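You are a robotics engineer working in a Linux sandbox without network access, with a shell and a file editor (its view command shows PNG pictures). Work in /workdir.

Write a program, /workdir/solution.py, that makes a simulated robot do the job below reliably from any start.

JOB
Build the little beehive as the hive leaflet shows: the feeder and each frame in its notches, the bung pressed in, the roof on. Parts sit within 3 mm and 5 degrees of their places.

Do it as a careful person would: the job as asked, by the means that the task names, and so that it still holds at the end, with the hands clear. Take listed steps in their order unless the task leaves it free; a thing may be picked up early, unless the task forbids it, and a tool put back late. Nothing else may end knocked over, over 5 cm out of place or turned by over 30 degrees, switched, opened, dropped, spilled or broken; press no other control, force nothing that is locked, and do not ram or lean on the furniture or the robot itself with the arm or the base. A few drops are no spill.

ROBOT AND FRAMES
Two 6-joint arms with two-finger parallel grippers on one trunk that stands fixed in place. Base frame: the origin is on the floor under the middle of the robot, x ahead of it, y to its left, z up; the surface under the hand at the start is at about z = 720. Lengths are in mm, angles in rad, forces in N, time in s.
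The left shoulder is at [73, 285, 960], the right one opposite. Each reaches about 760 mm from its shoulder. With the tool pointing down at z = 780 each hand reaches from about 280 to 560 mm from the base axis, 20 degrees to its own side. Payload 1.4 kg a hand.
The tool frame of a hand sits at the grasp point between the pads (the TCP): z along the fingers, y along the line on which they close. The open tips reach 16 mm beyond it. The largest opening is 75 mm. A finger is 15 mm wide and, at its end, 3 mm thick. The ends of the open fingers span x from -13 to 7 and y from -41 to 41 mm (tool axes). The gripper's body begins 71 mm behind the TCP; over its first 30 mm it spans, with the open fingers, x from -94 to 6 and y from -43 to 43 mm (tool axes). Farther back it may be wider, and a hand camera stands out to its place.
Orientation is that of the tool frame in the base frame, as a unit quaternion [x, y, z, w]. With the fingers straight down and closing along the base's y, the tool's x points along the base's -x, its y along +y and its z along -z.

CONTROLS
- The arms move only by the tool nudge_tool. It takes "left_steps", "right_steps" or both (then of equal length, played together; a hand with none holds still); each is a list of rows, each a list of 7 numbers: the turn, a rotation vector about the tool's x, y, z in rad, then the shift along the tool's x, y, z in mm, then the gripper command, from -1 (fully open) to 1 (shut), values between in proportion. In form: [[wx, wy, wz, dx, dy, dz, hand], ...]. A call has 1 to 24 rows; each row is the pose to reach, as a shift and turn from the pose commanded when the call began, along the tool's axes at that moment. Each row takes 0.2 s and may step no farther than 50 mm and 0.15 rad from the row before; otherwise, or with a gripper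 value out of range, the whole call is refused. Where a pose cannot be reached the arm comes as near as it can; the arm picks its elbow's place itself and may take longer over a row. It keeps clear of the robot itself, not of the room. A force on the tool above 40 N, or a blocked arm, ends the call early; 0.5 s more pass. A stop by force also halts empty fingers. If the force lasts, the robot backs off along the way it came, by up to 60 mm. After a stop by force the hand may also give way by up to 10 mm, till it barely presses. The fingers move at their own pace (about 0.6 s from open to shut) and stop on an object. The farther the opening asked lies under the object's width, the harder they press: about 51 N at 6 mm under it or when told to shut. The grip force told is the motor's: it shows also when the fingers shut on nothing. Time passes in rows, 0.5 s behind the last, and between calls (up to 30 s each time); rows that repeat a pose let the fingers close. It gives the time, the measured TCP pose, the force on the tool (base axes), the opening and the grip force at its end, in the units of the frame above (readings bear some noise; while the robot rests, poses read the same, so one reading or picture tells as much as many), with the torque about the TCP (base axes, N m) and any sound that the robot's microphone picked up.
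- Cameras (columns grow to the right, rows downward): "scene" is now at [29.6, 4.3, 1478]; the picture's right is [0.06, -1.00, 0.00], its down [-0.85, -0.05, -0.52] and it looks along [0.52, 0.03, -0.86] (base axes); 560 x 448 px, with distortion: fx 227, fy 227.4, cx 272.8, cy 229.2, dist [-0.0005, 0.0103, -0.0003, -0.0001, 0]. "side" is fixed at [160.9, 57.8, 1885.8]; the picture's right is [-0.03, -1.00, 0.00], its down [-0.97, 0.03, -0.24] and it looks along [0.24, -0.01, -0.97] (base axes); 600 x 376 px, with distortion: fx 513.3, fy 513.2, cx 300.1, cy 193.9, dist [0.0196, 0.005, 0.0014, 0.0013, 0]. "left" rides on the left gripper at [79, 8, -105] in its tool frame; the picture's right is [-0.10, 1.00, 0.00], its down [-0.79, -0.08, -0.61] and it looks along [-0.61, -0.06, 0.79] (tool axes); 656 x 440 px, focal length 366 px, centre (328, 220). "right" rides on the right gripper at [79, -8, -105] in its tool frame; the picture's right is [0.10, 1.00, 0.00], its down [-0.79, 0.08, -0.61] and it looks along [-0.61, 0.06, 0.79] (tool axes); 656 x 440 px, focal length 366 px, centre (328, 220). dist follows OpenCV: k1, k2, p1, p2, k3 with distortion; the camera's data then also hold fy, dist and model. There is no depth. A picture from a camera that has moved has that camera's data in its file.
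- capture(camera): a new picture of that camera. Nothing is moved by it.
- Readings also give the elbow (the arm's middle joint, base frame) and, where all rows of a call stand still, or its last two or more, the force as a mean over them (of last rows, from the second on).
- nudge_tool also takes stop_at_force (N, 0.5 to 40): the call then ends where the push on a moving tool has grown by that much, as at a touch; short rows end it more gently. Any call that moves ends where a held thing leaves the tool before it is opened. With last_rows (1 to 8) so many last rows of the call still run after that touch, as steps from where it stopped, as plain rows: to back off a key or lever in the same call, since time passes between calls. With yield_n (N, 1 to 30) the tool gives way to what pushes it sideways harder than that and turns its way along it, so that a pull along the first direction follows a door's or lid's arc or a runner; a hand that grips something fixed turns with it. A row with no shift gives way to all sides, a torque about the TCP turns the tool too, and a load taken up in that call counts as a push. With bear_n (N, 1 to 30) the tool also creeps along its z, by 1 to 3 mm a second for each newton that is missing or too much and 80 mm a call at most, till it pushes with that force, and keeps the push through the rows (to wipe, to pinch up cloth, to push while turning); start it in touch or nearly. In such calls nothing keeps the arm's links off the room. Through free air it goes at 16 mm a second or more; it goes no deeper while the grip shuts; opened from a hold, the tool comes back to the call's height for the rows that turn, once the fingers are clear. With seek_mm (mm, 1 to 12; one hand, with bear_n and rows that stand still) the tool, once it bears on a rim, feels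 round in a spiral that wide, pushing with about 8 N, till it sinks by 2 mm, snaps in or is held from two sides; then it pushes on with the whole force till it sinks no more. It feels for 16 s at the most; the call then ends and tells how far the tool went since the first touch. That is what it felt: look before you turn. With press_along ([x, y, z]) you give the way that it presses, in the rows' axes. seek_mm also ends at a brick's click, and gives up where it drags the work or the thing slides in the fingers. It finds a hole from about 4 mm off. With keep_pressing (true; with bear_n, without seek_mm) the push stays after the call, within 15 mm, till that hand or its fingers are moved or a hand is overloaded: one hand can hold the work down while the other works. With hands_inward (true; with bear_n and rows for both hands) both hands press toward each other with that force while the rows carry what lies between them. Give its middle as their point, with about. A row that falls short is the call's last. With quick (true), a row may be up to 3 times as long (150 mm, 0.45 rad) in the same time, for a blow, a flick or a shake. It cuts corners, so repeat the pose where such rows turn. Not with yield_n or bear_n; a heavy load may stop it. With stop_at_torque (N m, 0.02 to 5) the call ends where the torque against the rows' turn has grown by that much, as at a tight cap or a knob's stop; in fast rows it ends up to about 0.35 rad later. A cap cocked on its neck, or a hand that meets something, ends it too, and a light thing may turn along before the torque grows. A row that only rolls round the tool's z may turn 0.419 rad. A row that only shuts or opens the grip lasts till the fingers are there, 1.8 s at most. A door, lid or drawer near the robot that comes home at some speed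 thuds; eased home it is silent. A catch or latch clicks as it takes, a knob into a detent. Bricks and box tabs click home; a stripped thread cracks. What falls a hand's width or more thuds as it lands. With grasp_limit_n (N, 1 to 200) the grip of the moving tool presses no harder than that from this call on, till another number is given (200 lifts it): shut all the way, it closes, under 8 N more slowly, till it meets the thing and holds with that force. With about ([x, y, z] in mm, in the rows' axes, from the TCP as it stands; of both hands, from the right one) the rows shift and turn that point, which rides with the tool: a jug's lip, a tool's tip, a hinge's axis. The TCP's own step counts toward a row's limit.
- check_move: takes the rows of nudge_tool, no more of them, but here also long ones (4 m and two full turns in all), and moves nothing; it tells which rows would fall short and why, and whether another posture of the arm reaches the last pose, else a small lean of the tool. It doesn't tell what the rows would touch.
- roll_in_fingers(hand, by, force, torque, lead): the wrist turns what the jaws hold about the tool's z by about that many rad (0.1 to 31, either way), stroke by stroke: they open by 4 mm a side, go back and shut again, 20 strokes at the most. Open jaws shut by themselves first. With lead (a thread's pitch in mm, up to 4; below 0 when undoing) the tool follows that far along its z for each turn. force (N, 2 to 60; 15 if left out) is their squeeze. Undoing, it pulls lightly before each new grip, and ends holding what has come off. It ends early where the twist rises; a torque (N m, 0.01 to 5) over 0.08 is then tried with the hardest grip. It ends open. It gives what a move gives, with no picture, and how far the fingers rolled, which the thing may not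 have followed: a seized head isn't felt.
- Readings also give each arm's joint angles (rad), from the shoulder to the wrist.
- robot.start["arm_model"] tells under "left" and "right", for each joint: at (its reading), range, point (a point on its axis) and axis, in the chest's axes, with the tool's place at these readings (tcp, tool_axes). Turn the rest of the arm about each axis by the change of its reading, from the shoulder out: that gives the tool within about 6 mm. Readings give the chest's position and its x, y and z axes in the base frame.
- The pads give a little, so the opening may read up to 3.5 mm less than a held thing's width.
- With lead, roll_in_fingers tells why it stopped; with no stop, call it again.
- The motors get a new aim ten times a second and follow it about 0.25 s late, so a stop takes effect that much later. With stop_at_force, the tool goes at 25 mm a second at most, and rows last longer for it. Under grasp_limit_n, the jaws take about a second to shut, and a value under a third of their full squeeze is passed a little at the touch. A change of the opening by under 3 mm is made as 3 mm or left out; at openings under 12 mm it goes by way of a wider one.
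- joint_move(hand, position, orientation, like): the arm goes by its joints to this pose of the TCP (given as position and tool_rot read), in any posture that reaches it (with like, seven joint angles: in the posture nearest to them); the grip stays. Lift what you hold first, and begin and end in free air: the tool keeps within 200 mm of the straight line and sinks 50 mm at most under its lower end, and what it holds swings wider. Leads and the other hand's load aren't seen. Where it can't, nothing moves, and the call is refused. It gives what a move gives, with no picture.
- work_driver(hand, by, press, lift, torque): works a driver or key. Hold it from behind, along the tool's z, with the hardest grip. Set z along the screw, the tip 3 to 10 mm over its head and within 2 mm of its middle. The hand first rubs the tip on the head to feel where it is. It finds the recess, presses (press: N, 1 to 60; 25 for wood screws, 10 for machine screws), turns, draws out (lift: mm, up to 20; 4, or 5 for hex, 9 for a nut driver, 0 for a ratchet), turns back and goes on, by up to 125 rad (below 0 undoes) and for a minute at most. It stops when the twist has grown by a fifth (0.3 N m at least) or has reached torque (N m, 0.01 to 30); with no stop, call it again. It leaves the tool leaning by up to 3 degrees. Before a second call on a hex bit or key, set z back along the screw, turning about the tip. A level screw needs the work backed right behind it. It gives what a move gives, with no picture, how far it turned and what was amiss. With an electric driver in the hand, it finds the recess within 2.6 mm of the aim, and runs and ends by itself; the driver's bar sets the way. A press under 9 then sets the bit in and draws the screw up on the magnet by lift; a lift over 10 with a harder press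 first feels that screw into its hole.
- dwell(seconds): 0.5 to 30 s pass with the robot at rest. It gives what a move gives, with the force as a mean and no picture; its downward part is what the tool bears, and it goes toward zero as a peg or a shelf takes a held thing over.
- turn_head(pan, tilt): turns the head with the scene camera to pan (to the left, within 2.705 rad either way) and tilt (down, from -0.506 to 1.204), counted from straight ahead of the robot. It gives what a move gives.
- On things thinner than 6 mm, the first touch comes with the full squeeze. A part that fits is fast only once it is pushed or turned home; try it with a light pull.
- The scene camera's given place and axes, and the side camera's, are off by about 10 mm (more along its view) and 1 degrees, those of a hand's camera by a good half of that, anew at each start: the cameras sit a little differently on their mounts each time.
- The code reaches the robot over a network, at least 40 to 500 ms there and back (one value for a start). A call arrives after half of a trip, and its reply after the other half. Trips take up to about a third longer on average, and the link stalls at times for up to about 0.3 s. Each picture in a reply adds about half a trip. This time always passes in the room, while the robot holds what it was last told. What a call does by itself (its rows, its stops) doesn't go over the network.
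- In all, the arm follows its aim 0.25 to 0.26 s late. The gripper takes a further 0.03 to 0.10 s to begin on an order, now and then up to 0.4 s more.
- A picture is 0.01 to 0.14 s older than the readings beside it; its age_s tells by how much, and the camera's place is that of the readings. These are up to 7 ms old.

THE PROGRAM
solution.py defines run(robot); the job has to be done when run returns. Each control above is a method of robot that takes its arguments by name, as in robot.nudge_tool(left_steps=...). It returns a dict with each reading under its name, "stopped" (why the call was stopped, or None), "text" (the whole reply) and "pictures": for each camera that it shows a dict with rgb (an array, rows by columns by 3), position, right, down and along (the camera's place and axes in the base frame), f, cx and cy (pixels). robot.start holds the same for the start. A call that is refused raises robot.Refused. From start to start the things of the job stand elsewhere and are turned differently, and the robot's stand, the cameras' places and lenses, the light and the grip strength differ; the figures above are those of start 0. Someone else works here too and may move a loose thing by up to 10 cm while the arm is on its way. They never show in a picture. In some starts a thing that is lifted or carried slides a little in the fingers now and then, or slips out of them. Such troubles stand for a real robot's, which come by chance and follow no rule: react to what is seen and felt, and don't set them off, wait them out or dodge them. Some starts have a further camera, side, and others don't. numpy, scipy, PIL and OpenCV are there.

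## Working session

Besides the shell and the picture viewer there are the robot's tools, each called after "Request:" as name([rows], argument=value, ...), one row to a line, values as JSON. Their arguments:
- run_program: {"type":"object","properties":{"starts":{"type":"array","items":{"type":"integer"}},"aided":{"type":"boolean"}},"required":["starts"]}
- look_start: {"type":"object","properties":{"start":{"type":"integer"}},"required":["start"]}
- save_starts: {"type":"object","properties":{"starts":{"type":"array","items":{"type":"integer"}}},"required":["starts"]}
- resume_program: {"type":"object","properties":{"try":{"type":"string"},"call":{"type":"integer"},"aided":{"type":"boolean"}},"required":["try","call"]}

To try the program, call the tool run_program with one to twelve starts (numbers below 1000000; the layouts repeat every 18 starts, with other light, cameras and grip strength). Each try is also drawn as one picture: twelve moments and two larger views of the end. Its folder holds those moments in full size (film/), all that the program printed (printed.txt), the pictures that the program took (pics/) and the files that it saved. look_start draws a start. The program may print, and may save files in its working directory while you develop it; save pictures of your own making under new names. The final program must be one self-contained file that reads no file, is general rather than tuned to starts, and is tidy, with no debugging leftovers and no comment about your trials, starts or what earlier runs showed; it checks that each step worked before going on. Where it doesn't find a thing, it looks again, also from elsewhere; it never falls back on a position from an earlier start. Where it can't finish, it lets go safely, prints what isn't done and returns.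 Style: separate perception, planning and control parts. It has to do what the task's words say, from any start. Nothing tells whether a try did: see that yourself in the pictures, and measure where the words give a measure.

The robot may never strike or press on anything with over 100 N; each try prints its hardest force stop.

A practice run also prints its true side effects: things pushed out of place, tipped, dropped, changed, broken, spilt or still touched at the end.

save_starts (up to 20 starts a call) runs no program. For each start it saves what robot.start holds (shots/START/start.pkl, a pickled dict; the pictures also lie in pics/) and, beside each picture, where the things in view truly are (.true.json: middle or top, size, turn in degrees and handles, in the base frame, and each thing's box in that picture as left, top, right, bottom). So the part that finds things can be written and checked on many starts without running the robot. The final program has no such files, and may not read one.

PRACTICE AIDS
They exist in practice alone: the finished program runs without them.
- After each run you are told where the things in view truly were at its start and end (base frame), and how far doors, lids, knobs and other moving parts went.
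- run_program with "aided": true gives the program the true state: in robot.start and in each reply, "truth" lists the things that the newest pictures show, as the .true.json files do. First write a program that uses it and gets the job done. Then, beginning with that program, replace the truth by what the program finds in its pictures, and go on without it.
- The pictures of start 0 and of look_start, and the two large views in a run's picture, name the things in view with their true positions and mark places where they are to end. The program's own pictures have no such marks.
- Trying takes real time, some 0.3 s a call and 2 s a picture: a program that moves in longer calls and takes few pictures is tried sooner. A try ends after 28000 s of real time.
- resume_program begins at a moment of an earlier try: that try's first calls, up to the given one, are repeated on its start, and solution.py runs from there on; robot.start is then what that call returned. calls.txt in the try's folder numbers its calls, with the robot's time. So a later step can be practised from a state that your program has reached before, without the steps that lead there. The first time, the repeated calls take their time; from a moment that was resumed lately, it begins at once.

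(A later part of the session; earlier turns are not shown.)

```bash
cd /workdir; ls; cat build.sh; wc -l src/*; cat src/m_hands.py
```

```text
__pycache__
build.sh
cal.py
cmp.py
crop.py
crown.py
dev.py
dev2.py
dev_cant.py
dev_cap.py
dev_fing.py
dev_id.py
dev_k.py
dev_peek.py
dev_press.py
dev_probe.py
dev_rec.py
dev_seed.py
dev_survey.py
e1.py
ed.py
feel.py
fing.py
fitdim.py
kin0.py
lib.py
lib0.py
lib1.py
m1.py
m2.py
m3.py
m4.py
m5.py
m_box.py
m_floor.py
m_rack.py
m_rest.py
mc.py
mock.py
mont.py
pics
q1.py
q2.py
q3.py
q4.py
q5.py
q6.py
q7.py
q8.py
reach.py
replay.py
runs
scoreview.py
shots
shots_of.py
show.py
sol_035_dev.py
solution.py
src
src_024
src_026
src_029
src_031
src_034
src_035
start0
stats.py
sub.py
t1.py
t10.py
t11.py
t12.py
t13.py
t2.py
t3.py
t4.py
t5.py
t6.py
t7.py
t8.py
t9.py
t_.py
tools_m.py
tr.py
truth.py
v
why.py
why2.py
why3.py
zoom.py
#!/bin/bash
# build.sh [dev files...] : solution.py from src/ plus development tails
cd /workdir; { first=1; for f in src/*.py "$@"; do [ $first = 1 ] || printf '\n\n'; first=0; cat $f; done; } > solution.py; python -m py_compile solution.py && wc -l solution.py
   213 src/a_geometry.py
   139 src/b_arm.py
   252 src/c_parts.py
   234 src/d_match.py
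   240 src/e_world.py
   266 src/f_search.py
   118 src/f_seen_eyes.py
   123 src/g_space.py
   324 src/h_moves.py
    81 src/i_views.py
   197 src/j_arms.py
   204 src/l_scout.py
   277 src/m_hands.py
   170 src/n_job.py
  2838 total
# ======================================================================================
# Control III: taking, passing on and fitting parts
# ======================================================================================

FINGERTIPS = np.array([(x, y, 15.0) for x in (-10, 5) for y in (-15, 15)])
BLOCKED = 4.5  # mm that a hand stays behind its goal when something is in its way
PUSHES = (2.2, 2.7, 3.2, 3.7, 4.2)  # kg with which a tight part is pressed home
# Where a part is aimed, beside its place, after it has been blocked so many times.
DODGES = [shift(x, y) for x, y in ((0, 0), (0, 0), (-1.5, 0), (1.5, 0), (0, 1.5), (0, -1.5), (-2.5, 0), (2.5, 0))]


class Handler:
    def __init__(self, world, arms, eyes, scout):
        self.world, self.arms, self.eyes, self.scout = world, arms, eyes, scout
        self.failed_grasps, self.refusals = collections.defaultdict(list), collections.Counter()

    def go_to(self, hand, tool, opening=None):
        posture, margin = Space.now(self.world, hand).solve(tool)
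        if margin < -0.05:
            raise Mishap(f"the {hand} arm cannot reach its goal")
        self.arms.go(hand, posture, opening)

    def tool_for(self, name, T):
        """The pose of the hand that brings its part to T."""
        return T @ inverse(self.world.value[name])

    def back_off(self, hand):
        self.arms.line(hand, self.world.pose(hand) @ shift(z=-APPROACH))

    # ---- taking

    def confirm(self, hand, name):
        """Looks at a part once more before it is taken; tells if it still lies where it was believed to."""
        world, before = self.world, self.world.pose(name)
        picture = self.eyes.shoot(hand)
        self.eyes.see_landmark(hand, picture, [name])
        if world.holder[name] in SIDE:
            if not self.eyes.see_held(hand, picture, name):
                raise Mishap(f"the {name} is not seen in the other hand")
            return True
        world.doubt(name, doubt_about(part_of(name).body.middle, 1.5, 1.0))
        if not self.eyes.see(hand, picture, name, GOOD_FIT, [[(name, lying_doubt(part_of(name), before, 6, 5))]]):
            views, zone = [View(world, hand, picture)], around(middle_of(world, name), 130)
            sightings = search(views, name, lying_poses(world, name), *zone, [before])
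            if not sightings or sightings[0].rating < 0.5 or offset_of(name, sightings[0].T, before) > 6:
                self.scout.lose(name)
                self.scout.believe(name, sightings)
                self.scout.settle(name, hand, views, zone, sightings)
                return False
            self.eyes.see(hand, picture, name, 0.45)
        return offset_of(name, world.pose(name), before) < 12

    def take(self, hand, name, grasp):
        """Grips a part; tells if it did, or if the part was found elsewhere and a new plan is needed."""
        world, arms, giver = self.world, self.arms, self.world.holder[name]
        self.go_to(hand, world.pose(name) @ grasp.coming @ shift(z=-APPROACH), grasp.opening)
        if abs(world.width[hand] - grasp.opening) > 2.5:
            arms.fingers(hand, grasp.opening)
        if not self.confirm(hand, name):
            return False
        self.failed_grasps[name].append((hand, grasp))
        tool = world.pose(name) @ grasp.coming
        back = -tool[:3, 2]
        arms.line_up(hand, tool @ shift(z=-min(grasp.depth + 4, APPROACH - 6)), back, FINGERTIPS, 2.0)
        for left in np.arange(0, grasp.depth - 5, 16)[::-1]:
            if not arms.feel(hand, tool @ shift(z=-left), back, FINGERTIPS, BLOCKED + 1):
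                self.back_off(hand)
                raise Mishap(f"the {hand} fingers met something on their way to the {name}")
        arms.line_up(hand, tool, back, FINGERTIPS, 2.0, tries=2)
        arms.fingers(hand, 0)
        if grasp.askew:
            world.put(name, world.pose(name) @ turn("z", grasp.askew), doubt_about(grasp.T, 6, 3))
        if not -4.5 < world.width[hand] - grasp.width < 3.5:
            arms.fingers(hand, grasp.opening)
            self.back_off(hand)
            world.doubt(name, doubt_about(grasp.T, 5, 5))
            raise Mishap(f"the {hand} fingers did not close on the {name} as they should")
        self.failed_grasps[name].pop()
        if giver in SIDE:
            arms.bear(giver, 0.0)
        else:
            self.scout.last_rest[name] = world.pose(name)
        world.hand_to(name, hand, doubt_about(grasp.T, (0.7, 4, 0.7), (4, 1.5, 4)))
        world.take_fact(hand, name, inverse(grasp.T), doubt_about(grasp.T, (20, 0.7, 20), (1, 20, 1)))
        world.doubt(name, doubt_about(grasp.T, 0, (0.6 * grasp.cant, 0, 0)))
        if giver in SIDE:
            arms.bear(hand, part_of(name).mass)
            arms.fingers(giver, min(world.width[giver] + 20, OPEN_WIDTH))
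            self.back_off(giver)
        return True

    def check_load(self, hand, base=None):
        """Feels and looks how the held part lies in the fingers now, and where its base is; tells which was seen."""
        name = self.world.held(hand)
        if self.world.width[hand] < EMPTY:
            raise Mishap(f"the {name} has slipped out of the {hand} hand")
        picture = self.eyes.shoot(hand)
        return base and self.eyes.see_base(hand, picture, base), self.eyes.see_held(hand, picture, name)

    def lift(self, hand, rise):
        """Takes the held part's weight and moves it by `rise`, out from among the things round it."""
        mass = part_of(self.world.held(hand)).mass
        self.arms.line(hand, pose(rise) @ self.world.pose(hand), step=14.0, weight=mass)
        self.check_load(hand)

    def get_clear(self, hand):
        """Lets a hand bear just the weight of its part, and lifts that part if it is on its way into its seat.
        A hand that should hold nothing lets go of what it has caught, and draws back from what it may touch."""
        name = self.world.held(hand)
        if name:
            beside, above, _ = misfit(self.world, name)
            rise = max(SEATS[name].hover[2, 3] - above, 0) * (beside < 25)
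            self.arms.line(hand, shift(z=rise) @ self.world.pose(hand), step=14.0, weight=part_of(name).mass)
        else:
            self.world.bear(hand, 0.0)
            if self.arms.grip[hand] == 1 and self.world.width[hand] > EMPTY:
                self.arms.fingers(hand, min(self.world.width[hand] + 15, OPEN_WIDTH))
            if self.arms.is_close(hand):
                self.arms.line(hand, self.world.pose(hand) @ shift(z=-25))

    # ---- letting go

    def release(self, hand, opening, holder, doubt):
        world = self.world
        self.arms.bear(hand, 0.0)
        world.hand_to(world.held(hand), holder, doubt)
        self.arms.fingers(hand, opening)
        world.strain(hand, False)
        self.back_off(hand)

    def set_down(self, hand, grasp, stop):
        """Puts the held part down on the way, to be taken anew."""
        name = self.world.held(hand)
        self.go_to(hand, self.tool_for(name, stop.clear))
        self.check_load(hand)
        self.arms.line(hand, self.tool_for(name, shift(z=8) @ stop.T))
        self.arms.line(hand, self.tool_for(name, shift(z=-2) @ stop.T), step=5.0, touching=True)
        self.arms.bear(hand, -TOUCH)
        self.release(hand, grasp.opening, None, doubt_about(part_of(name).body.middle, 2, 2))

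    # ---- working with the shut fingertips

    def hover(self, name, poke):
        """Shuts the fingers in free air, and brings them over their spot on a part."""
        hand, tool = poke.hand, poke.tool(self.world.pose(name))
        if self.arms.is_close(hand):
            self.arms.park(hand)
        self.arms.fingers(hand, 0)
        if self.world.width[hand] > EMPTY:
            raise Mishap(f"something is between the {hand} fingers")
        self.arms.make_way(OTHER[hand], np.array([tool, shift(z=POKE_HEIGHT) @ tool]))
        self.go_to(hand, shift(z=POKE_HEIGHT) @ tool)

    def touch(self, name, poke):
        """Sets the shut fingertips down on their spot."""
        tool = poke.tool(self.world.pose(name))
        self.arms.line_up(poke.hand, shift(z=9) @ tool, UP, FINGERTIP[None], 1.5)
        self.arms.line(poke.hand, shift(z=-2) @ tool, step=6.0, touching=True)
        self.arms.bear(poke.hand, -2 * TOUCH)

    def rise(self, hand):
        self.arms.bear(hand, 0.0)
        self.arms.line(hand, shift(z=POKE_HEIGHT) @ self.world.pose(hand))

    def drag(self, name, poke):
        """Draws a part that no grasp reaches into the open, where it is looked for anew."""
        world, hand = self.world, poke.hand
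        self.arms.park(OTHER[hand])
        self.scout.place_camera(hand, Wish.of(world, name, (1, 0, -1)))
        if not self.confirm(hand, name):
            return
        self.hover(name, poke)
        if not self.confirm(hand, name):
            return
        self.touch(name, poke)
        self.arms.bear(hand, -poke.weight)
        start = world.pose(hand)
        with contextlib.suppress(Mishap):
            self.arms.glide(hand, poke.shifts)
        drawn = apply(world.pose(hand), FINGERTIP) - apply(start, FINGERTIP)
        world.put(name, shift(*drawn[:2]) @ world.pose(name), spread(10, 10))
        self.scout.last_rest[name] = world.pose(name)
        self.scout.lose(name)
        self.rise(hand)

    def press_in(self, name):
        """Presses a part that lies in its seat home, ever harder; tells if it was heard to snap in."""
        poke = plan_poke(self.world, name, top_of(self.world, name))
        if poke is None:
            raise Mishap(f"no hand can press on the {name}")
        self.hover(name, poke)
        for weight in PUSHES:
            picture = self.eyes.shoot(poke.hand)
            self.eyes.see_base(poke.hand, picture, SEATS[name].base)
            if self.eyes.see(poke.hand, picture, name, 0.5) is False:
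                self.scout.lose(name, fallen=True)
                raise Mishap(f"the {name} is not seen in its place")
            self.touch(name, poke)
            self.arms.push(poke.hand, weight)
            self.rise(poke.hand)
            if self.arms.snapped:
                return True
        return False

    # ---- fitting

    def post_watcher(self, hand, name, tools):
        """Sets the free hand's camera where it sees the held part and its seat together; tells if it could."""
        world, seat, watcher = self.world, SEATS[name], OTHER[hand]
        body, place = part_of(name).body, world.pose(seat.base) @ seat.place
        corners = itertools.product(*np.c_[body.low, body.high][:2], (seat.watched - 25, seat.watched + 40))
        postures = Space(world, hand, ()).solve(np.array(tools))[0]
        wish = Wish(apply(place, np.array(list(corners))), 150 + body.radius, (0.7, 0.5 * SIDE[hand], -0.6),
                    world.pile("floor") + [name], avoid=[body for q in postures for body in arm_bodies(world, hand, q)])
        try:
            self.scout.place_camera(watcher, wish)
        except Mishap:
            return False
        return True

    def look_at_seat(self, hand, watched, first=False):
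        name, watcher = self.world.held(hand), OTHER[hand]
        base = SEATS[name].base
        seen = [self.check_load(hand, base)]
        if watched:
            picture = self.eyes.shoot(watcher)
            seen.append((self.eyes.see_base(watcher, picture, base), self.eyes.see_held(watcher, picture, name)))
            if first and self.eyes.is_turned_round(watcher, picture, name):
                raise Mishap(f"the {name} is held the wrong way round")
        base_seen, part_seen = zip(*seen)
        if False in base_seen and not any(base_seen):
            raise Astray(f"the {base} is not where it was")
        if False in part_seen and not any(part_seen):
            raise Adrift(f"the {name} is not seen in the {hand} hand")

    def feel_way_in(self, hand, tools, points):
        """Moves through tool poses that may bring a touch; tells if nothing blocked the way."""
        return all(self.arms.feel(hand, tool, UP, points, BLOCKED + 2 * (tool is tools[-1])) for tool in tools)

    def install(self, hand, grasp, stop):
        """Brings the held part into its place and lets it go there."""
        world, arms, name = self.world, self.arms, self.world.held(hand)
        seat, part = SEATS[name], part_of(name)
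        facing = inverse(world.pose(seat.base) @ seat.place) @ stop.T

        def tool(offset):
            return self.tool_for(name, world.pose(seat.base) @ seat.place @ offset @ facing)

        def corners():
            return apply(world.value[name], part.body.corners)

        self.go_to(hand, tool(seat.hover))
        seated = tool(pose())
        watched = self.post_watcher(hand, name, [seated, seated @ shift(z=-APPROACH - 15), tool(seat.hover)])
        self.look_at_seat(hand, watched, first=True)
        arms.line_up(hand, tool(seat.hover), UP, corners(), 1.8 if seat.lead_in else 3.5)
        if not self.feel_way_in(hand, [tool(offset) for offset in seat.lead_in], corners()):
            raise Mishap(f"the {name} met something on its way into the {seat.base}")
        blocks = 0
        for attempt in range(len(DODGES)):
            entry, *steps = [DODGES[blocks] @ offset for offset in (seat.entry, *seat.steps[:-1])] + seat.steps[-1:]
            world.strain(hand, False)
            arms.line(hand, tool(entry), step=14.0, weight=part.mass)
            self.look_at_seat(hand, watched)
            arms.line_up(hand, tool(entry), UP, corners(), seat.play)
            if not self.feel_way_in(hand, [tool(step) for step in steps], corners()):
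                blocks += 1
                continue
            arms.bear(hand, -TOUCH)
            world.strain(hand, True)
            self.look_at_seat(hand, watched)
            if is_seated(world, name, (0.12 * attempt - 0.4 * seat.limits[0], part.body.radius / 50 - 0.6, 0)):
                self.release(hand, grasp.opening, seat.base, doubt_about(part.body.middle, 1.2, 1.0))
                return
            blocks += not seat.loose
        self.refusals[name] += 1
        raise (Mishap if self.refusals[name] % 2 else Adrift)(f"the {name} did not go into its place")
```

```bash
cd /workdir; cat src/n_job.py src/i_views.py
```

```text
# ======================================================================================
# The job
# ======================================================================================

MOST_MISHAPS, MOST_STEPS = 6, 24


class Builder:
    def __init__(self, robot):
        self.world = World()
        self.arms, self.eyes = Arms(robot, self.world), Eyes(robot, self.world)
        self.scout = Scout(self.world, self.arms, self.eyes)
        self.handler = Handler(self.world, self.arms, self.eyes, self.scout)

    def advance(self, name):
        """Does the next thing that a part needs, from where it is now; tells if it is then fitted."""
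        world, seat = self.world, SEATS[name]
        if seat.proud and self.arms.snapped:
            return True
        if name not in world.holder:
            self.scout.find(name)
        if world.holder[name] not in SIDE and is_seated(world, name, 2.0):
            world.hand_to(name, seat.base, spread(0.2, 0.1))
            if self.inspect(name) and (not seat.proud or self.handler.press_in(name)):
                return True
        legs = plan_legs(world, name, self.handler.failed_grasps[name])
        if legs:
            self.carry(name, legs)
        else:
            self.make_room(name)
        return False

    def make_room(self, name):
        """Where a part has no way to its seat, it is drawn into the open, or the arms may come closer to the trunk."""
        world, held = self.world, self.world.holder[name] in SIDE
        worth_dragging = not held and (world.cramped or not is_graspable(world, name, world.pose(name)))
        poke = worth_dragging and plan_drag(world, name)
        if poke:
            self.handler.drag(name, poke)
        elif not world.cramped:
            world.cramped = True
        elif held:
            raise Adrift(f"the {name} cannot be brought to its place as it is held")
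        else:
            self.scout.lose(name)
            raise Mishap(f"the {name} is out of reach")

    def carry(self, name, legs):
        """Does the first thing on a part's way: takes it, passes it on, sets it down or puts it in its place."""
        world, handler = self.world, self.handler
        hand, grasp, start, end = legs[0]
        tools = np.array([start.T, end.T, end.clear]) @ grasp.T
        self.arms.make_way(OTHER[hand], np.vstack([tools, tools @ shift(z=-APPROACH)]))
        if world.holder[name] != hand:
            if handler.take(hand, name, grasp):
                handler.lift(hand, start.clear[:3, 3] - start.T[:3, 3])
        elif len(legs) == 1:
            handler.install(hand, grasp, end)
        elif end.in_air:
            handler.go_to(hand, end.T @ grasp.T)
            handler.check_load(hand)
            if handler.take(legs[1].hand, name, legs[1].grasp):
                handler.check_load(legs[1].hand)
        else:
            handler.set_down(hand, grasp, end)

    def inspect(self, name):
        """Tells if a part is seen to sit in its place; in doubt, it is looked at from further places."""
        world, seat, middle = self.world, SEATS[name], middle_of(self.world, name)

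        def look(hand):
            picture = self.eyes.shoot(hand)
            self.eyes.see_base(hand, picture, seat.base)
            seen = self.eyes.see(hand, picture, name, doubts=[[(name, doubt_about(part_of(name).body.middle, 4, 4))]])
            if seen and seat.loose and misfit(world, name)[1] < SEATED:
                world.take_fact(seat.base, name, seat.place, spread((50, 50, 0.3), (0.1, 0.1, 20)))
            return seen

        away = {hand: np.linalg.norm(world.pose(hand)[:3, 3] - middle) for hand in SIDE}
        seen, hand = [look(hand) for hand in SIDE if away[hand] < 300], min(SIDE, key=away.get)
        for lean in (-0.5 * SIDE[hand], 0.5 * SIDE[hand]):
            unsure = seat.loose and world.sideways_doubt(seat.base, name) > 0.45
            if unsure or not any(seen) or not is_seated(world, name, -0.5):
                direction = (1, lean, -0.6 if name in ("box", "slide", "crown", "roof") else -2)
                self.scout.place_camera(hand, Wish.of(world, name, direction))
                seen.append(look(hand))
        if not any(seen):
            self.scout.lose(name, fallen=True)
            raise Mishap(f"the {name} is not seen in its place")
        return is_seated(world, name)

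    def put_away(self, hand):
        """Lays the held part down gently."""
        leg = plan_put_away(self.world, self.world.held(hand))
        if leg is None:
            raise Mishap(f"there is no room to lay the {self.world.held(hand)} down")
        self.arms.park(OTHER[hand])
        self.handler.set_down(hand, leg.grasp, leg.end)

    def recover(self, mishap):
        """Brings the beliefs in line with what went wrong, and the arms into free air."""
        world = self.world
        for hand in SIDE:
            world.strain(hand, False)
            if world.held(hand):
                self.arms.fingers(hand, 0)
                if world.width[hand] < EMPTY:
                    self.scout.lose(world.held(hand), fallen=True)
            self.handler.get_clear(hand)
        free, busy = sorted(SIDE, key=lambda hand: bool(world.held(hand)))
        self.arms.park(free)
        if isinstance(mishap, Astray) or not world.held(busy):
            self.arms.park(busy)
        if isinstance(mishap, Astray):
            self.scout.find_hive(free)
        elif isinstance(mishap, Adrift) and world.held(busy):
            name = world.held(busy)
            self.put_away(busy)
            self.scout.lose(name)

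    def keep_at(self, step):
        """Repeats a step till it tells that it is done, and recovers from its mishaps; tells if it got done."""
        mishaps, pending = 0, None
        for _ in range(MOST_STEPS):
            try:
                if pending:
                    self.recover(pending)
                pending = None
                if step():
                    return True
            except (Mishap, ArithmeticError, LookupError, ValueError) as mishap:
                print(f"Trouble: {mishap}.")
                mishaps, pending = mishaps + 1, mishap
                if mishaps == MOST_MISHAPS:
                    break
        return False

    def fit(self, name):
        """Does one step of the leaflet; tells if it got done. A part that was pressed on may have shifted."""
        self.arms.snapped, self.world.cramped, seat = False, False, SEATS[name]
        fitted = self.keep_at(lambda: self.advance(name))
        if fitted and seat.proud:
            self.world.doubt(seat.base, spread((2, 2, 0), (0, 0, 1)))
            return self.fit(seat.base)
        return fitted

    def build(self):
        """Goes through the leaflet; gives the parts that were not fitted."""
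        left = list(SEATS)
        if self.keep_at(self.scout.survey):
            while left and self.fit(left[0]):
                left.pop(0)
        return left

    def withdraw(self):
        """Lays down whatever is still held, and takes the hands clear."""
        for hand in SIDE:
            if self.world.held(hand):
                self.put_away(hand)
        for hand in SIDE:
            self.arms.park(hand)
        return True


def run(robot):
    builder = Builder(robot)
    left = builder.build()
    if not builder.keep_at(builder.withdraw):
        print("The hands could not be taken clear.")
    print("Not fitted: " + ", ".join(left) + "." if left else "The hive is built.")
# ======================================================================================
# Planning III: where to look from
# ======================================================================================

FIELD, FIELD_CELL = np.array([0.84, 0.54]), 0.04


@functools.lru_cache(maxsize=None)
def free_field(hand):
    """Map of the directions in which a hand's camera sees past its open fingers."""
    slopes = np.dstack(np.meshgrid(*[np.arange(-half, half, FIELD_CELL) for half in FIELD], indexing="ij"))
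    rays = np.dstack([slopes + FIELD_CELL / 2, np.ones(slopes.shape[:2])])
    mount = CAMERA_MOUNT[hand]
    hidden = gripper_body(round(OPEN_WIDTH)).hides(apply(mount, 400 * rays.reshape(-1, 3)), mount[:3, 3], grow=3.0)
    return np.pad(~hidden.reshape(slopes.shape[:2]), 1)


def in_field(hand, cameras, points):
    """Which points lie in the free part of the picture, for one camera pose or many."""
    seen, field = apply(inverse(cameras), points), free_field(hand)
    slopes = seen[..., :2] / np.maximum(seen[..., 2:], 1)
    cells = np.clip((slopes + FIELD) / FIELD_CELL + 1, 0, np.subtract(field.shape, 1))
    return field[cells[..., 0].astype(int), cells[..., 1].astype(int)]


def unblocked(world, hand, eye, points, subjects=()):
    """Which points neither the other arm nor any thing but the subjects hides from the eye."""
    hidden = np.zeros(len(points), bool)
    for body, T in scenery(world, subjects) + arm_bodies(world, OTHER[hand]):
        hidden |= body.hides(apply(inverse(T), points), apply(inverse(T), eye), start=2.5)
    return ~hidden


class Wish:
    """What a picture is to show: points with weights, seen from about so far and along about this direction,
    though not along the earlier ones. The subjects are the parts that the points lie on; the arm is to avoid
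    some bodies beside those that are there now."""

    def __init__(self, points, distance, direction, subjects=(), earlier=(), weights=None, avoid=()):
        self.points, self.distance, self.direction = points, distance, unit(np.array(direction, float))
        self.subjects, self.earlier, self.avoid = subjects, earlier, list(avoid)
        self.weights = np.full(len(points), 1 / len(points)) if weights is None else weights / weights.sum()
        self.middle = self.weights @ points

    @classmethod
    def of(cls, world, name, direction, earlier=()):
        """A close look at a whole part."""
        part = part_of(name)
        points = apply(world.pose(name), part.skin[::1 + len(part.skin) // 60])
        return cls(points, 170 + part.body.radius, direction, [name], earlier)


def viewpoint(world, hand, wish):
    """The posture whose picture suits the wish best; None if there is none."""
    space, mount = Space.now(world, hand), world.value[hand, "mount"]
    arms = Space(world, hand, arm_bodies(world, OTHER[hand]) + wish.avoid)
    angles = np.array(list(itertools.product(range(-135, 136, 15), range(20, -71, -10), (0, -25, 25, -50, 50))))
    turns = np.tile(np.eye(4), (len(angles), 1, 1))
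    turns[:, :3, :3] = Rotation.from_euler("ZYX", angles, degrees=True).as_matrix()
    aims = list(itertools.product((1.0, 1.25, 1.55), (-0.3, -0.12)))
    targets = [apply(mount, unit([0, slope, 1]) * wish.distance * k) for k, slope in aims]
    tools = np.concatenate([pose(wish.middle) @ turns @ DOWN @ pose(-target) for target in targets])
    farther = np.repeat([k for k, _ in aims], len(turns))
    q, margin = space.solve(tools)
    cameras, farther, q, margin = (a[margin > 0.08] for a in (tools @ mount, farther, q, margin))
    rays = unit(wish.middle - cameras[:, :3, 3])
    framed = in_field(hand, cameras, wish.points)
    cost = (4 * (1 - rays @ wish.direction) + 1.5 * (farther - 1) + 2 * np.maximum(0.3 - margin, 0)
            + 0.15 * q[:, 4] ** 2 + 0.1 * q[:, 5] ** 2 + 0.0003 * travel(q, world.posture(hand))
            + 5 * (~framed @ wish.weights))
    for other in wish.earlier:
        cost += 1.5 * np.exp((rays @ other - 1) / 0.06)
    order, best = np.argsort(cost)[:1200], (np.inf, None)
    for batch in np.array_split(order, 1 + len(order) // 40):
        if not len(batch) or cost[batch[0]] > best[0] - 0.3:
            break
        free = (space.clearance(q[batch], world.width[hand]) > 26) & (arms.clearance(q[batch], OPEN_WIDTH, 55.0) > 50)
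        for k in batch[free][:4]:
            hidden = framed[k] & ~unblocked(world, hand, cameras[k, :3, 3], wish.points, wish.subjects)
            best = min(best, (cost[k] + 4 * (hidden @ wish.weights), q[k]), key=lambda option: option[0])
    return best[1]
```

```bash
cd /workdir; cat src/c_parts.py src/f_seen_eyes.py
```

```text
# ======================================================================================
# The parts: shapes, ways to grip them, ways they can lie. Axes: x away from the robot,
# y along the hive to the left, z up, as the part sits in the finished hive.
# ======================================================================================

TABLE, BOARD = 720.0, 730.0
NOTCHES = 85.0 - 34 * np.arange(6)
DECK, LEDGE, BOX_HEIGHT, RACK_LEDGE = 30.0, 92.0, 105.0, 76.0
CROWN_THICKNESS, CROWN_HEIGHT, HOLE = 8.0, 26.0, (0.0, -82.0)
PLUG_LENGTH, ROOF_DEPTH = 7.0, 36.0
X, Y = np.array([1.0, 0.0, 0.0]), np.array([0.0, 1.0, 0.0])
BOTH = (1, -1)
HALF_TURN = (pose(), turn("z", 180))


class Grasp:
    """A tool pose in the part's axes, with the part's width there, the opening to come with, and how far
    before it the fingers may first meet the part. Fingers that come askew turn the part as they shut.
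    Canted fingers bear on its edges only, which serves to set it down elsewhere but not to fit it."""

    def __init__(self, T, width, opening, cost, depth=20.0, askew=0, cant=0):
        self.T, self.width, self.opening, self.cost, self.depth, self.cant = T, width, opening, cost, depth, cant
        self.askew, self.coming = askew, turn("z", askew) @ T

    def turned(self, degrees):
        return Grasp(self.T, self.width, OPEN_WIDTH, self.cost, self.depth + 10, degrees) if degrees else self


def pinches(tip, across, down, width, pitches, shifts=(0,), room=8.0, cost=0.0, shift_cost=0.02, depth=20.0):
    """Grasps that close along `across`, with the fingertips as far `down` as the point `tip`."""
    grasps = []
    for sign, pitch, offset in itertools.product(BOTH, pitches, shifts):
        upright = pose(tip, np.c_[np.cross(sign * across, down), sign * across, down])
        s, c = np.sin(np.radians(pitch)), np.cos(np.radians(pitch))
        lowest = max(z * c + x * s for z, back, front, _ in FINGER[:2] for x in (back, front))
        T = upright @ shift(offset + 8 * s, 0, -lowest) @ turn("y", -pitch)
        grasps.append(Grasp(T, width, min(OPEN_WIDTH, width + 2 * room),
                            cost + (pitch / 60) ** 2 + shift_cost * abs(offset), min(depth / c, 45.0)))
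    return grasps


class Part:
    """A part's shape and what can be done with it. In the `alike` poses it is the same, in the `lookalikes` it only
    seems so. It may lie askew by `wobble` degrees. The `hooks` are spots on either side of its handle."""

    def __init__(self, solids, mass=0.0, grasps=(), rests=(pose(),), alike=(pose(),), spacing=4.0, lines=(),
                 wobble=3.0, lookalikes=(), hooks=()):
        self.body = Body(solids, spacing, lines)
        self.mass, self.grasps, self.alike, self.wobble = mass, list(grasps), alike, wobble
        self.lookalikes, self.hooks = lookalikes, np.array(hooks)
        self.rests = [shift(z=-apply(T, self.body.corners)[:, 2].min()) @ T for T in rests]
        skin, self.patches = [], []
        for solid, middle, half in zip(solids, self.body.box_middles, self.body.box_halves):
            grid = np.array(list(itertools.product(*[np.linspace(-1, 1, 2 + int(h / 10)) for h in half])))
            skin.append(middle + half * grid[np.abs(grid).max(1) == 1])
            for axis, side, a, b in itertools.product(range(3), BOTH, (-0.6, 0, 0.6), (-0.5, 0.5)):
                if solid.material in COLOURS and np.prod(half) / half[axis] > 100:
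                    point = middle + half * np.roll([side, a, b], axis) + 0.2 * side * np.eye(3)[axis]
                    self.patches.append((point, solid.material))
        skin = np.vstack(skin)
        self.skin = skin[np.unique((skin / 7).round(), axis=0, return_index=True)[1]]


COLOURS = ("paint", "metal", "comb")


def tooth(x, y, z, material):
    """One of the bevelled teeth between two notches."""
    return loft((x, (y - 7.25, y + 7.25), z), (x, (y - 7.25, y + 7.25), z + 4.8), (x, (y - 4.4, y + 4.4), z + 9.1),
                material=material)


def make_floor():
    def rim(x, y, top_x, top_y):
        return loft((x, y, DECK), (x, y, 33.6), (top_x, top_y, 38))

    long = (-123.1, 123.1)
    solids = [block((-77.6, 77.6), (-130.5, 130.5), (20.5, DECK)), rim((67.5, 77.5), long, (70.2, 77.5), long),
              block((-115.7, -77.7), (-59.6, 59.6), (18.8, 28.5), "landing")]
    for s in BOTH:
        solids += [rim((-77.5, 77.5), span(123.1, 133, s), (-77.5, 77.5), span(125.8, 133, s)),
                   rim((-77.5, -67.5), span(49.9, 123.1, s), (-77.5, -70.2), span(49.9, 123.1, s)),
                   block((-76.9, 76.9), span(83.6, 113.5, s), (0, 20.5))]
    return Part(solids, wobble=0.1, lookalikes=HALF_TURN[1:])


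def make_box():
    inner, top = (-108.3, 108.3), BOX_HEIGHT
    solids = [block((52.6, 66.5), inner, (0, LEDGE), "paint"), block((-66.5, -52.6), inner, (12, LEDGE), "paint"),
              block((-66.8, -66.5), (-96, -66), (46.5, 76.5), "paper")]
    grasps = []
    for s in BOTH:
        post, plate = span(34.2, 43.2, s), span(27.2, 43.2, s)
        solids += [block((-66.5, 66.5), span(108.3, 122, s), (0, top), "paint"),
                   block(span(60.6, 66.5, s), inner, (LEDGE, top), "paint"),
                   block((-66.5, -52.6), span(25, 108.3, s), (0, 12), "paint"),
                   loft(((-72, -66.5), post, 0), ((-72, -66.5), post, 40), ((-72, -66.5), span(35.7, 41.7, s), 44.6),
                        material="tin"),
                   loft(((-74.5, -72), plate, 0), ((-74.5, -72), plate, 39), ((-74.5, -73.5), plate, 44.7),
                        material="tin")]
        solids += [tooth(span(52.6, 60.6, s), 34 * k, LEDGE, "tin") for k in range(-3, 4)]
        grasps += pinches((59.55 * s, 0, 60), X, -UP, 13.9, range(-24, 49, 12), (0, -15, 15), room=14,
                          shift_cost=0.04, depth=45)
        grasps += pinches((0, 115.15 * s, 60), Y, -UP, 13.7, range(0, 49, 12), room=14, cost=2.0, depth=45)
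    return Part(solids, 0.35, grasps, lookalikes=HALF_TURN[1:])


def top_bar_grasps(body_width):
    """The grasps that frames and feeder share: by the bar, by the body, and by the ends of the bar."""
    grasps = pinches((0, 0, -9), Y, -UP, 18, range(-10, 71, 10), (0, 20, -20, 34, -34), room=4.5)
    grasps += pinches((0, 0, -48), Y, UP, body_width, (0, 30), cost=0.5)
    for s in BOTH:
        grasps += pinches((26 * s, 0, -42), Y, -s * X, body_width, (-30, 0, 30), cost=0.5)
    return grasps


def frame_solids():
    return [block((-59.3, 59.3), (-9, 9), (0, 10.3), "bar"), block((-41.4, 41.4), (-7.9, 7.9), (-70.3, -63.2)),
            block((-41.4, 41.4), (-6, 6), (-63.2, 0), "comb"),
            *[block(span(41.4, 47.4, s), (-7.9, 7.9), (-70.3, 0)) for s in BOTH]]


def make_frame():
    grasps = top_bar_grasps(15.8)
    for s, end in itertools.product(BOTH, BOTH):
        grasps += pinches((56.5 * end, -5 * s, 5.15), UP, -s * Y, 10.3, (0,), room=6, cost=1.5)
    return Part(frame_solids(), 0.04, grasps, (pose(), turn("x", 90)), HALF_TURN, 3.0)


def make_feeder():
    solids = [block((-59.3, 59.3), (-9.1, 9.1), (0, 10.3)),
              block((-46.6, 46.6), (-11.6, 11.6), (-70.3, -15.5), "paint"),
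              *[block(span(42, 45, s), (-7.7, 7.7), (-15.5, 0), "paint") for s in BOTH]]
    grasps = top_bar_grasps(23.2)
    for s in BOTH:
        grasps += pinches((0, -7 * s, 5.15), UP, -s * Y, 10.3, (-15, 0, 15, 30), (0, 15, -15), room=5, cost=0.7)
    for cant in (-22, -12, 12, 22):
        for upright in pinches((0, 0, -12.5), Y, -UP, 18, (-10, 10, 30, 50), (0, 30, -30)):
            T = shift(z=5.15) @ turn("x", cant) @ upright.T
            grasps.append(Grasp(T, 19.5, 31, 2 + upright.cost + abs(cant) / 20, cant=abs(cant)))
    label = [((40 * s, -9.1, 10.3), (40 * s, 9.1, 10.3), UP, UP) for s in BOTH]
    part = Part(solids, 0.05, grasps, (pose(), turn("x", 90)), HALF_TURN, 3.0, label)
    part.patches += [(np.array([x, 0, 10.5]), "paint") for x in np.linspace(-32, 32, 8)]
    return part


def rack_solids():
    solids = [block((-68, 227), (-197.5, 106.5), (-10, 0), "board"), block((-66, 9), (-156.7, -150.9), (0, 21)),
              block((-66, 9), (-167.9, -162.1), (0, 21))]
    for s in BOTH:
        x = span(52.2, 62.5, s)
        solids += [block(x, (-106.5, 106.5), (65.7, RACK_LEDGE), "rail")]
        solids += [tooth(x, y, RACK_LEDGE, "wood") for y in (-101.5, -68, -34, 0, 34, 68, 101.5)]
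        solids += [block(span(53.4, 62, s), span(98.6, 107, t), (0, 65.7)) for t in BOTH]
    return solids


def make_full_rack():
    solids = rack_solids()[1:]
    for y in NOTCHES[:5]:
        solids += moved(frame_solids(), shift(0, y, RACK_LEDGE))
    return Part(solids, wobble=0.2, lookalikes=[shift(0, 34) @ turn("z", 180)])


def make_slide():
    plate = (0, 4.1)
    solids = [loft((plate, (-30.8, 30.8), 0), (plate, (-33, 33), 2.2), (plate, (-33, 33), 75.7), material="metal"),
              block((-19, 0), (-8.6, 8.6), (57.3, 75.3))]
    slots = [((0, y + 2.1 * s, 5), (0, y + 2.1 * s, 12), -X, -X) for y in 7.6 * (np.arange(6) - 2.5) for s in BOTH]
    grasps = pinches((-2.5, 0, 66), Y, X, 18, range(-60, 61, 15), room=9)
    grasps += pinches((-5, 0, 67), Y, X, 18, (-65,), room=9)
    grasps += pinches((-2.5, 0, 66), UP, X, 18, (-30, 0, 30), room=9, cost=0.5)
    for z, deep, cost in ((12, 1.5, 3), (20, 4, 1), (28, 6, 0.3), (38, 6, 0), (50, 6, 0.2), (62, 6, 0.5), (70, 6, 1)):
        grasps += pinches((-deep, 0, z), Y, -X, 66, range(-45, 61, 15), cost=cost)
    rests = (turn("y", -71), turn("y", -90), turn("y", 90))
    turned = [shift(2, 0, 38) @ T @ shift(-2, 0, -38) for T in (turn("x", 180), turn("y", 180), turn("z", 180))]
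    return Part(solids, 0.06, grasps, rests, spacing=2.0, lines=slots, wobble=9.0, lookalikes=turned)


def make_crown():
    t = CROWN_THICKNESS
    solids = [block((-66.2, 66.2), (-122, 122), (0, t), "ply"),
              *[block((-65.7, 65.7), (y - 6.7, y + 6.7), (t, 25.3)) for y in (-115, 0, 115)]]
    angles = np.linspace(0, 2 * np.pi, 25)
    ring = np.c_[HOLE[0] + 13 * np.cos(angles), HOLE[1] + 13 * np.sin(angles), np.full(25, t)]
    grasps = pinches((0, 0, t + 2.5), Y, -UP, 13.4, range(-30, 71, 10), (0, 15, -15, 30, -30, 45, -45), room=12,
                     shift_cost=0.04)
    return Part(solids, 0.15, grasps, lines=[(a, b, UP, UP) for a, b in zip(ring, ring[1:])], lookalikes=HALF_TURN[1:])


def make_bung():
    solids = [lathe((16.2, PLUG_LENGTH), (16.2, 22), (14.7, 23.5)), lathe((10.3, 0), (11.8, 1.5), (11.8, PLUG_LENGTH))]
    turns = [turn("z", a) for a in range(0, 360, 15)]
    pitches = (-36, -27, -15, 0, 20, 35, 45, 55)
    grasps = [grasp for T in turns[:12] for grasp in pinches((0, 0, 10.5), T[:3, 1], -UP, 31.5, pitches, room=6)]
    return Part(solids, 0.005, grasps, alike=turns, spacing=2.0)


def make_roof():
    solids = [block((-76.7, 76.7), (-132.5, 132.5), (36.8, 46), "metal"), block((-75.2, 75.2), (-131, 131), (0, 36.8)),
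              block((-7.6, 7.6), (-38.5, 38.5), (46, 66.5))]
    grasps = pinches((0, 0, 48), X, -UP, 15.6, range(-35, 86, 10), (0, 12, -12, 24, -24, 34, -34), room=12,
                     shift_cost=0.08)
    for s in BOTH:
        grasps += pinches((-69.7 * s, 0, 23), UP, s * X, 46, range(-30, 46, 15), (0, 20, -20), cost=3.0, depth=14)
    return Part(solids, 0.3, grasps, alike=HALF_TURN, hooks=[(38.0 * s, 0, 46) for s in BOTH])


PARTS = {"floor": make_floor(), "box": make_box(), "slide": make_slide(), "feeder": make_feeder(),
         "frame": make_frame(), "crown": make_crown(), "bung": make_bung(), "roof": make_roof(),
         "rack": Part(rack_solids()), "stock": make_full_rack()}
FRAMES = [f"frame {k}" for k in range(1, 6)]


def part_of(name):
    return PARTS[name.split()[0]]


class Seat:
    """A part's place on its base, and its way there as offsets from that place: first where it waits, then where
    it is lined up to within the play, then the steps by which it feels its way in. A deep part first passes the
    lead-in. It counts as seated when it is seen within so far beside its place, no higher than SEATED and turned
    no more than given; a tight fit stands proud till it is pressed, and a loose one has nothing to guide it.
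    The other hand's camera looks at the height `watched`."""

    def __init__(self, base, place, way, play, lead_in=(), watched=0.0, within=4.0, proud=0.0, turned=4.0, loose=False):
        self.base, self.place, self.play, self.watched = base, place, play, watched
        self.proud, self.loose = proud, loose
        self.lead_in, (self.hover, self.entry, *self.steps) = lead_in, way
        self.limits = np.array([within, SEATED + proud, turned])


def heights(*values):
    return [shift(z=value) for value in values]


SEATED = 2.6
ALONG_THE_WALL = [shift(-16, 0, 60), shift(-5, 0, 52), *[shift(0.7, 0, z) @ turn("y", -1.5) for z in (50, 37)],
                  *heights(18, -2)]
# A top bar's far end is dipped into its notch and pushed against the wall; then the near end has room.
FAR_END_FIRST = [shift(x, 0, z) @ turn("y", tilt) for x, z, tilt in
                 ((0, 98, 0), (-2, 19, 2), (-2, 10.5, 2), (4.5, 10, 3.5), (4.5, 3, 1), (1, -2, 0))]

# The steps of the leaflet, in their order.
SEATS = {"box": Seat("floor", shift(z=DECK), heights(30, 13, -1), 1.3),
         "slide": Seat("box", shift(x=-71.2), ALONG_THE_WALL, 1.5, watched=50),
         **{name: Seat("box", shift(0, y, LEDGE), FAR_END_FIRST, 1.2, heights(58), within=8.0)
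            for name, y in zip(["feeder", *FRAMES], np.roll(NOTCHES, 1))},
         "crown": Seat("box", shift(z=BOX_HEIGHT), heights(22, 4, -1.5), 1.0, within=2.0, loose=True),
         "bung": Seat("crown", shift(*HOLE, CROWN_THICKNESS - PLUG_LENGTH), heights(34, 11, 0), 1.0,
                      proud=1.5, turned=360.0),
         "roof": Seat("box", shift(z=BOX_HEIGHT + CROWN_HEIGHT - ROOF_DEPTH), heights(58, 41, 28, 14, 3, -2), 1.3)}
# ======================================================================================
# Perception IV: pictures from the hand cameras, and what they tell of known parts
# ======================================================================================

FAIR_FIT, GOOD_FIT, SURE_FIT = 0.55, 0.7, 0.78
AT_REST = (2.2, 0.35)  # mm and degrees by which two readings of a resting hand may differ
LANDMARKS = ("floor", "box", "roof", "stock", "rack")


def arm_doubt(hand):
    """The doubt that what was learnt of an arm is wrong."""
    return [((hand, key), 0.3 * ARM_ERRORS[key]) for key in ("offset", "base")]


class Eyes:
    def __init__(self, robot, world):
        self.robot, self.world = robot, world
        self.told_shifts = {hand: [] for hand in SIDE}

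    def capture(self, hand):
        """Takes a picture, and tells how far the arm has moved since the last move ended.
        The camera's told place gives a steadier reading of the arm than that move did."""
        picture = Picture(self.robot.capture(camera=hand)["pictures"][hand])
        tool, shifts = picture.told_pose @ inverse(CAMERA_MOUNT[hand]), self.told_shifts[hand]
        shifts.append(to_twist(inverse(tool) @ self.world.told[hand]))
        tool = tool @ from_twist(np.median(shifts, 0))
        self.world.read(hand, tool)
        picture.lens = self.world.value[hand, "lens"].copy()
        return picture, gap(tool, self.world.told[hand])

    def shoot(self, hand):
        """A picture from a hand at rest; one that is still settling is not where it is told to be."""
        picture, moved = self.capture(hand)
        if np.greater(moved, AT_REST).any():
            self.robot.dwell(seconds=1.5)
            picture, _ = self.capture(hand)
        return picture

    def see_fingers(self, hand, picture):
        """Learns how the camera sits on its hand."""
        match = fit_body(picture, finger_outline(round(self.world.width[hand], 1)), *self.world.in_camera(hand, hand))
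        if match.score > 0.65:
            self.world.take_match(hand, hand, match, picture.lens)

    def see(self, hand, picture, name, need=FAIR_FIT, doubts=()):
        """Fits a part where it is believed to be; tells if it is there, or None where too little of it shows.

        While it fits poorly, ever greater doubts are tried; one that brings a clearly better fit is kept."""
        world, body = self.world, part_of(name).body
        screens = View(world, hand, picture).screens(name)
        best, needed = fit_body(picture, body, *world.in_camera(hand, name), screens), ()
        if best.count < 20:
            return None
        for doubt in doubts:
            if best.score < SURE_FIT:
                match = fit_body(picture, body, *world.in_camera(hand, name, doubt), screens)
                if match.count > 0.6 * best.count and match.score - 6 / match.count > max(best.score, need) + 0.04:
                    best, needed = match, doubt
        if best.score > need:
            for key, covariance in needed:
                world.doubt(key, covariance)
            world.take_match(hand, name, best, picture.lens)
        return bool(best.score > need)

    def see_held(self, hand, picture, name):
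        """Fits a held part, which may have slid between the pads or swung about them."""
        grip = inverse(self.world.value[name])
        little, *more = ([(name, doubt_about(grip, (mm, 0.2 * mm, mm), (0.15 * degrees, degrees, 0.15 * degrees)))]
                         for mm, degrees in ((1, 1.5), (4, 6), (10, 20)))
        self.world.doubt(*little[0])
        if self.world.holder[name] != hand:
            more.insert(1, more[0] + arm_doubt(hand))
        return self.see(hand, picture, name, 0.5, more)

    def is_turned_round(self, hand, picture, name):
        """Whether a held part clearly shows in a pose that only looks like the one believed; it is then believed so."""
        world, part = self.world, part_of(name)
        view, doubt, turns = View(world, hand, picture), doubt_about(part.body.middle, 3, 2), [pose(), *part.lookalikes]
        weights = [Sighting(name, world.pose(name) @ T, doubt).add(view).weight for T in turns]
        turned = max(weights) > weights[0] + 22
        if turned:
            world.put(name, turns[np.argmax(weights)], doubt, on=name, holder=world.holder[name])
        return turned

    def see_base(self, hand, picture, name):
        """Fits a part of the hive; the crown lies loose on the box, and the floor on the table."""
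        loose = name if name == "crown" else "floor"
        self.world.doubt(loose, spread((0.3, 0.3, 0), (0, 0, 0.1)))
        return self.see(hand, picture, name, FAIR_FIT, [[(loose, spread((4, 4, 0), (0, 0, 1.5)))] + arm_doubt(hand)])

    def see_landmark(self, hand, picture, but=()):
        """Pins the camera's pose down by the large resting part that shows best."""
        view, world = View(self.world, hand, picture), self.world
        sizes = {name: len(Outline(picture, part_of(name).body, view.back @ world.pose(name), view.screens(name)))
                 for name in LANDMARKS if name in world.holder and name not in but and world.holder[name] not in SIDE}
        for name in sorted(sizes, key=sizes.get, reverse=True)[:2]:
            if sizes[name] > 80 and self.see(hand, picture, name, 0.62, [arm_doubt(hand)] * (sizes[name] > 200)):
                break

    def spot(self, hand, picture, name, zone, need, without=()):
        """Finds a large, level part in one picture, however little is known of the camera's pose."""
        world, known = self.world, name in self.world.holder
        rest = shift(z=world.pose(name)[2, 3] if known else TABLE if name == "floor" else BOARD)
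        rests = [shift(z=error) @ rest for error in (15, 0, -15, -30, -45)]
        sightings = search([View(world, hand, picture, without)], name, rests, *zone)
        sightings = [s for s in sightings if not known or gap(s.T, world.pose(name))[1] < 45]
        if not sightings or sightings[0].rating < need:
            return False
        best = sightings[0]
        if not picture.inside(picture.project(apply(best.match.T, part_of(name).body.corners))).mean() > 0.8:
            return False
        if not known:
            level = shift(*best.T[:2, 3]) @ turn("z", yaw_of(best.T)) @ rest
            world.put(name, level, spread((60, 60, 0.3), (0.1, 0.1, 10)))
        elif without:
            world.doubt(world.root(name), spread((60, 60, 0), (0, 0, 15)))
        world.take_match(hand, name, best.match, picture.lens)
        return True
```

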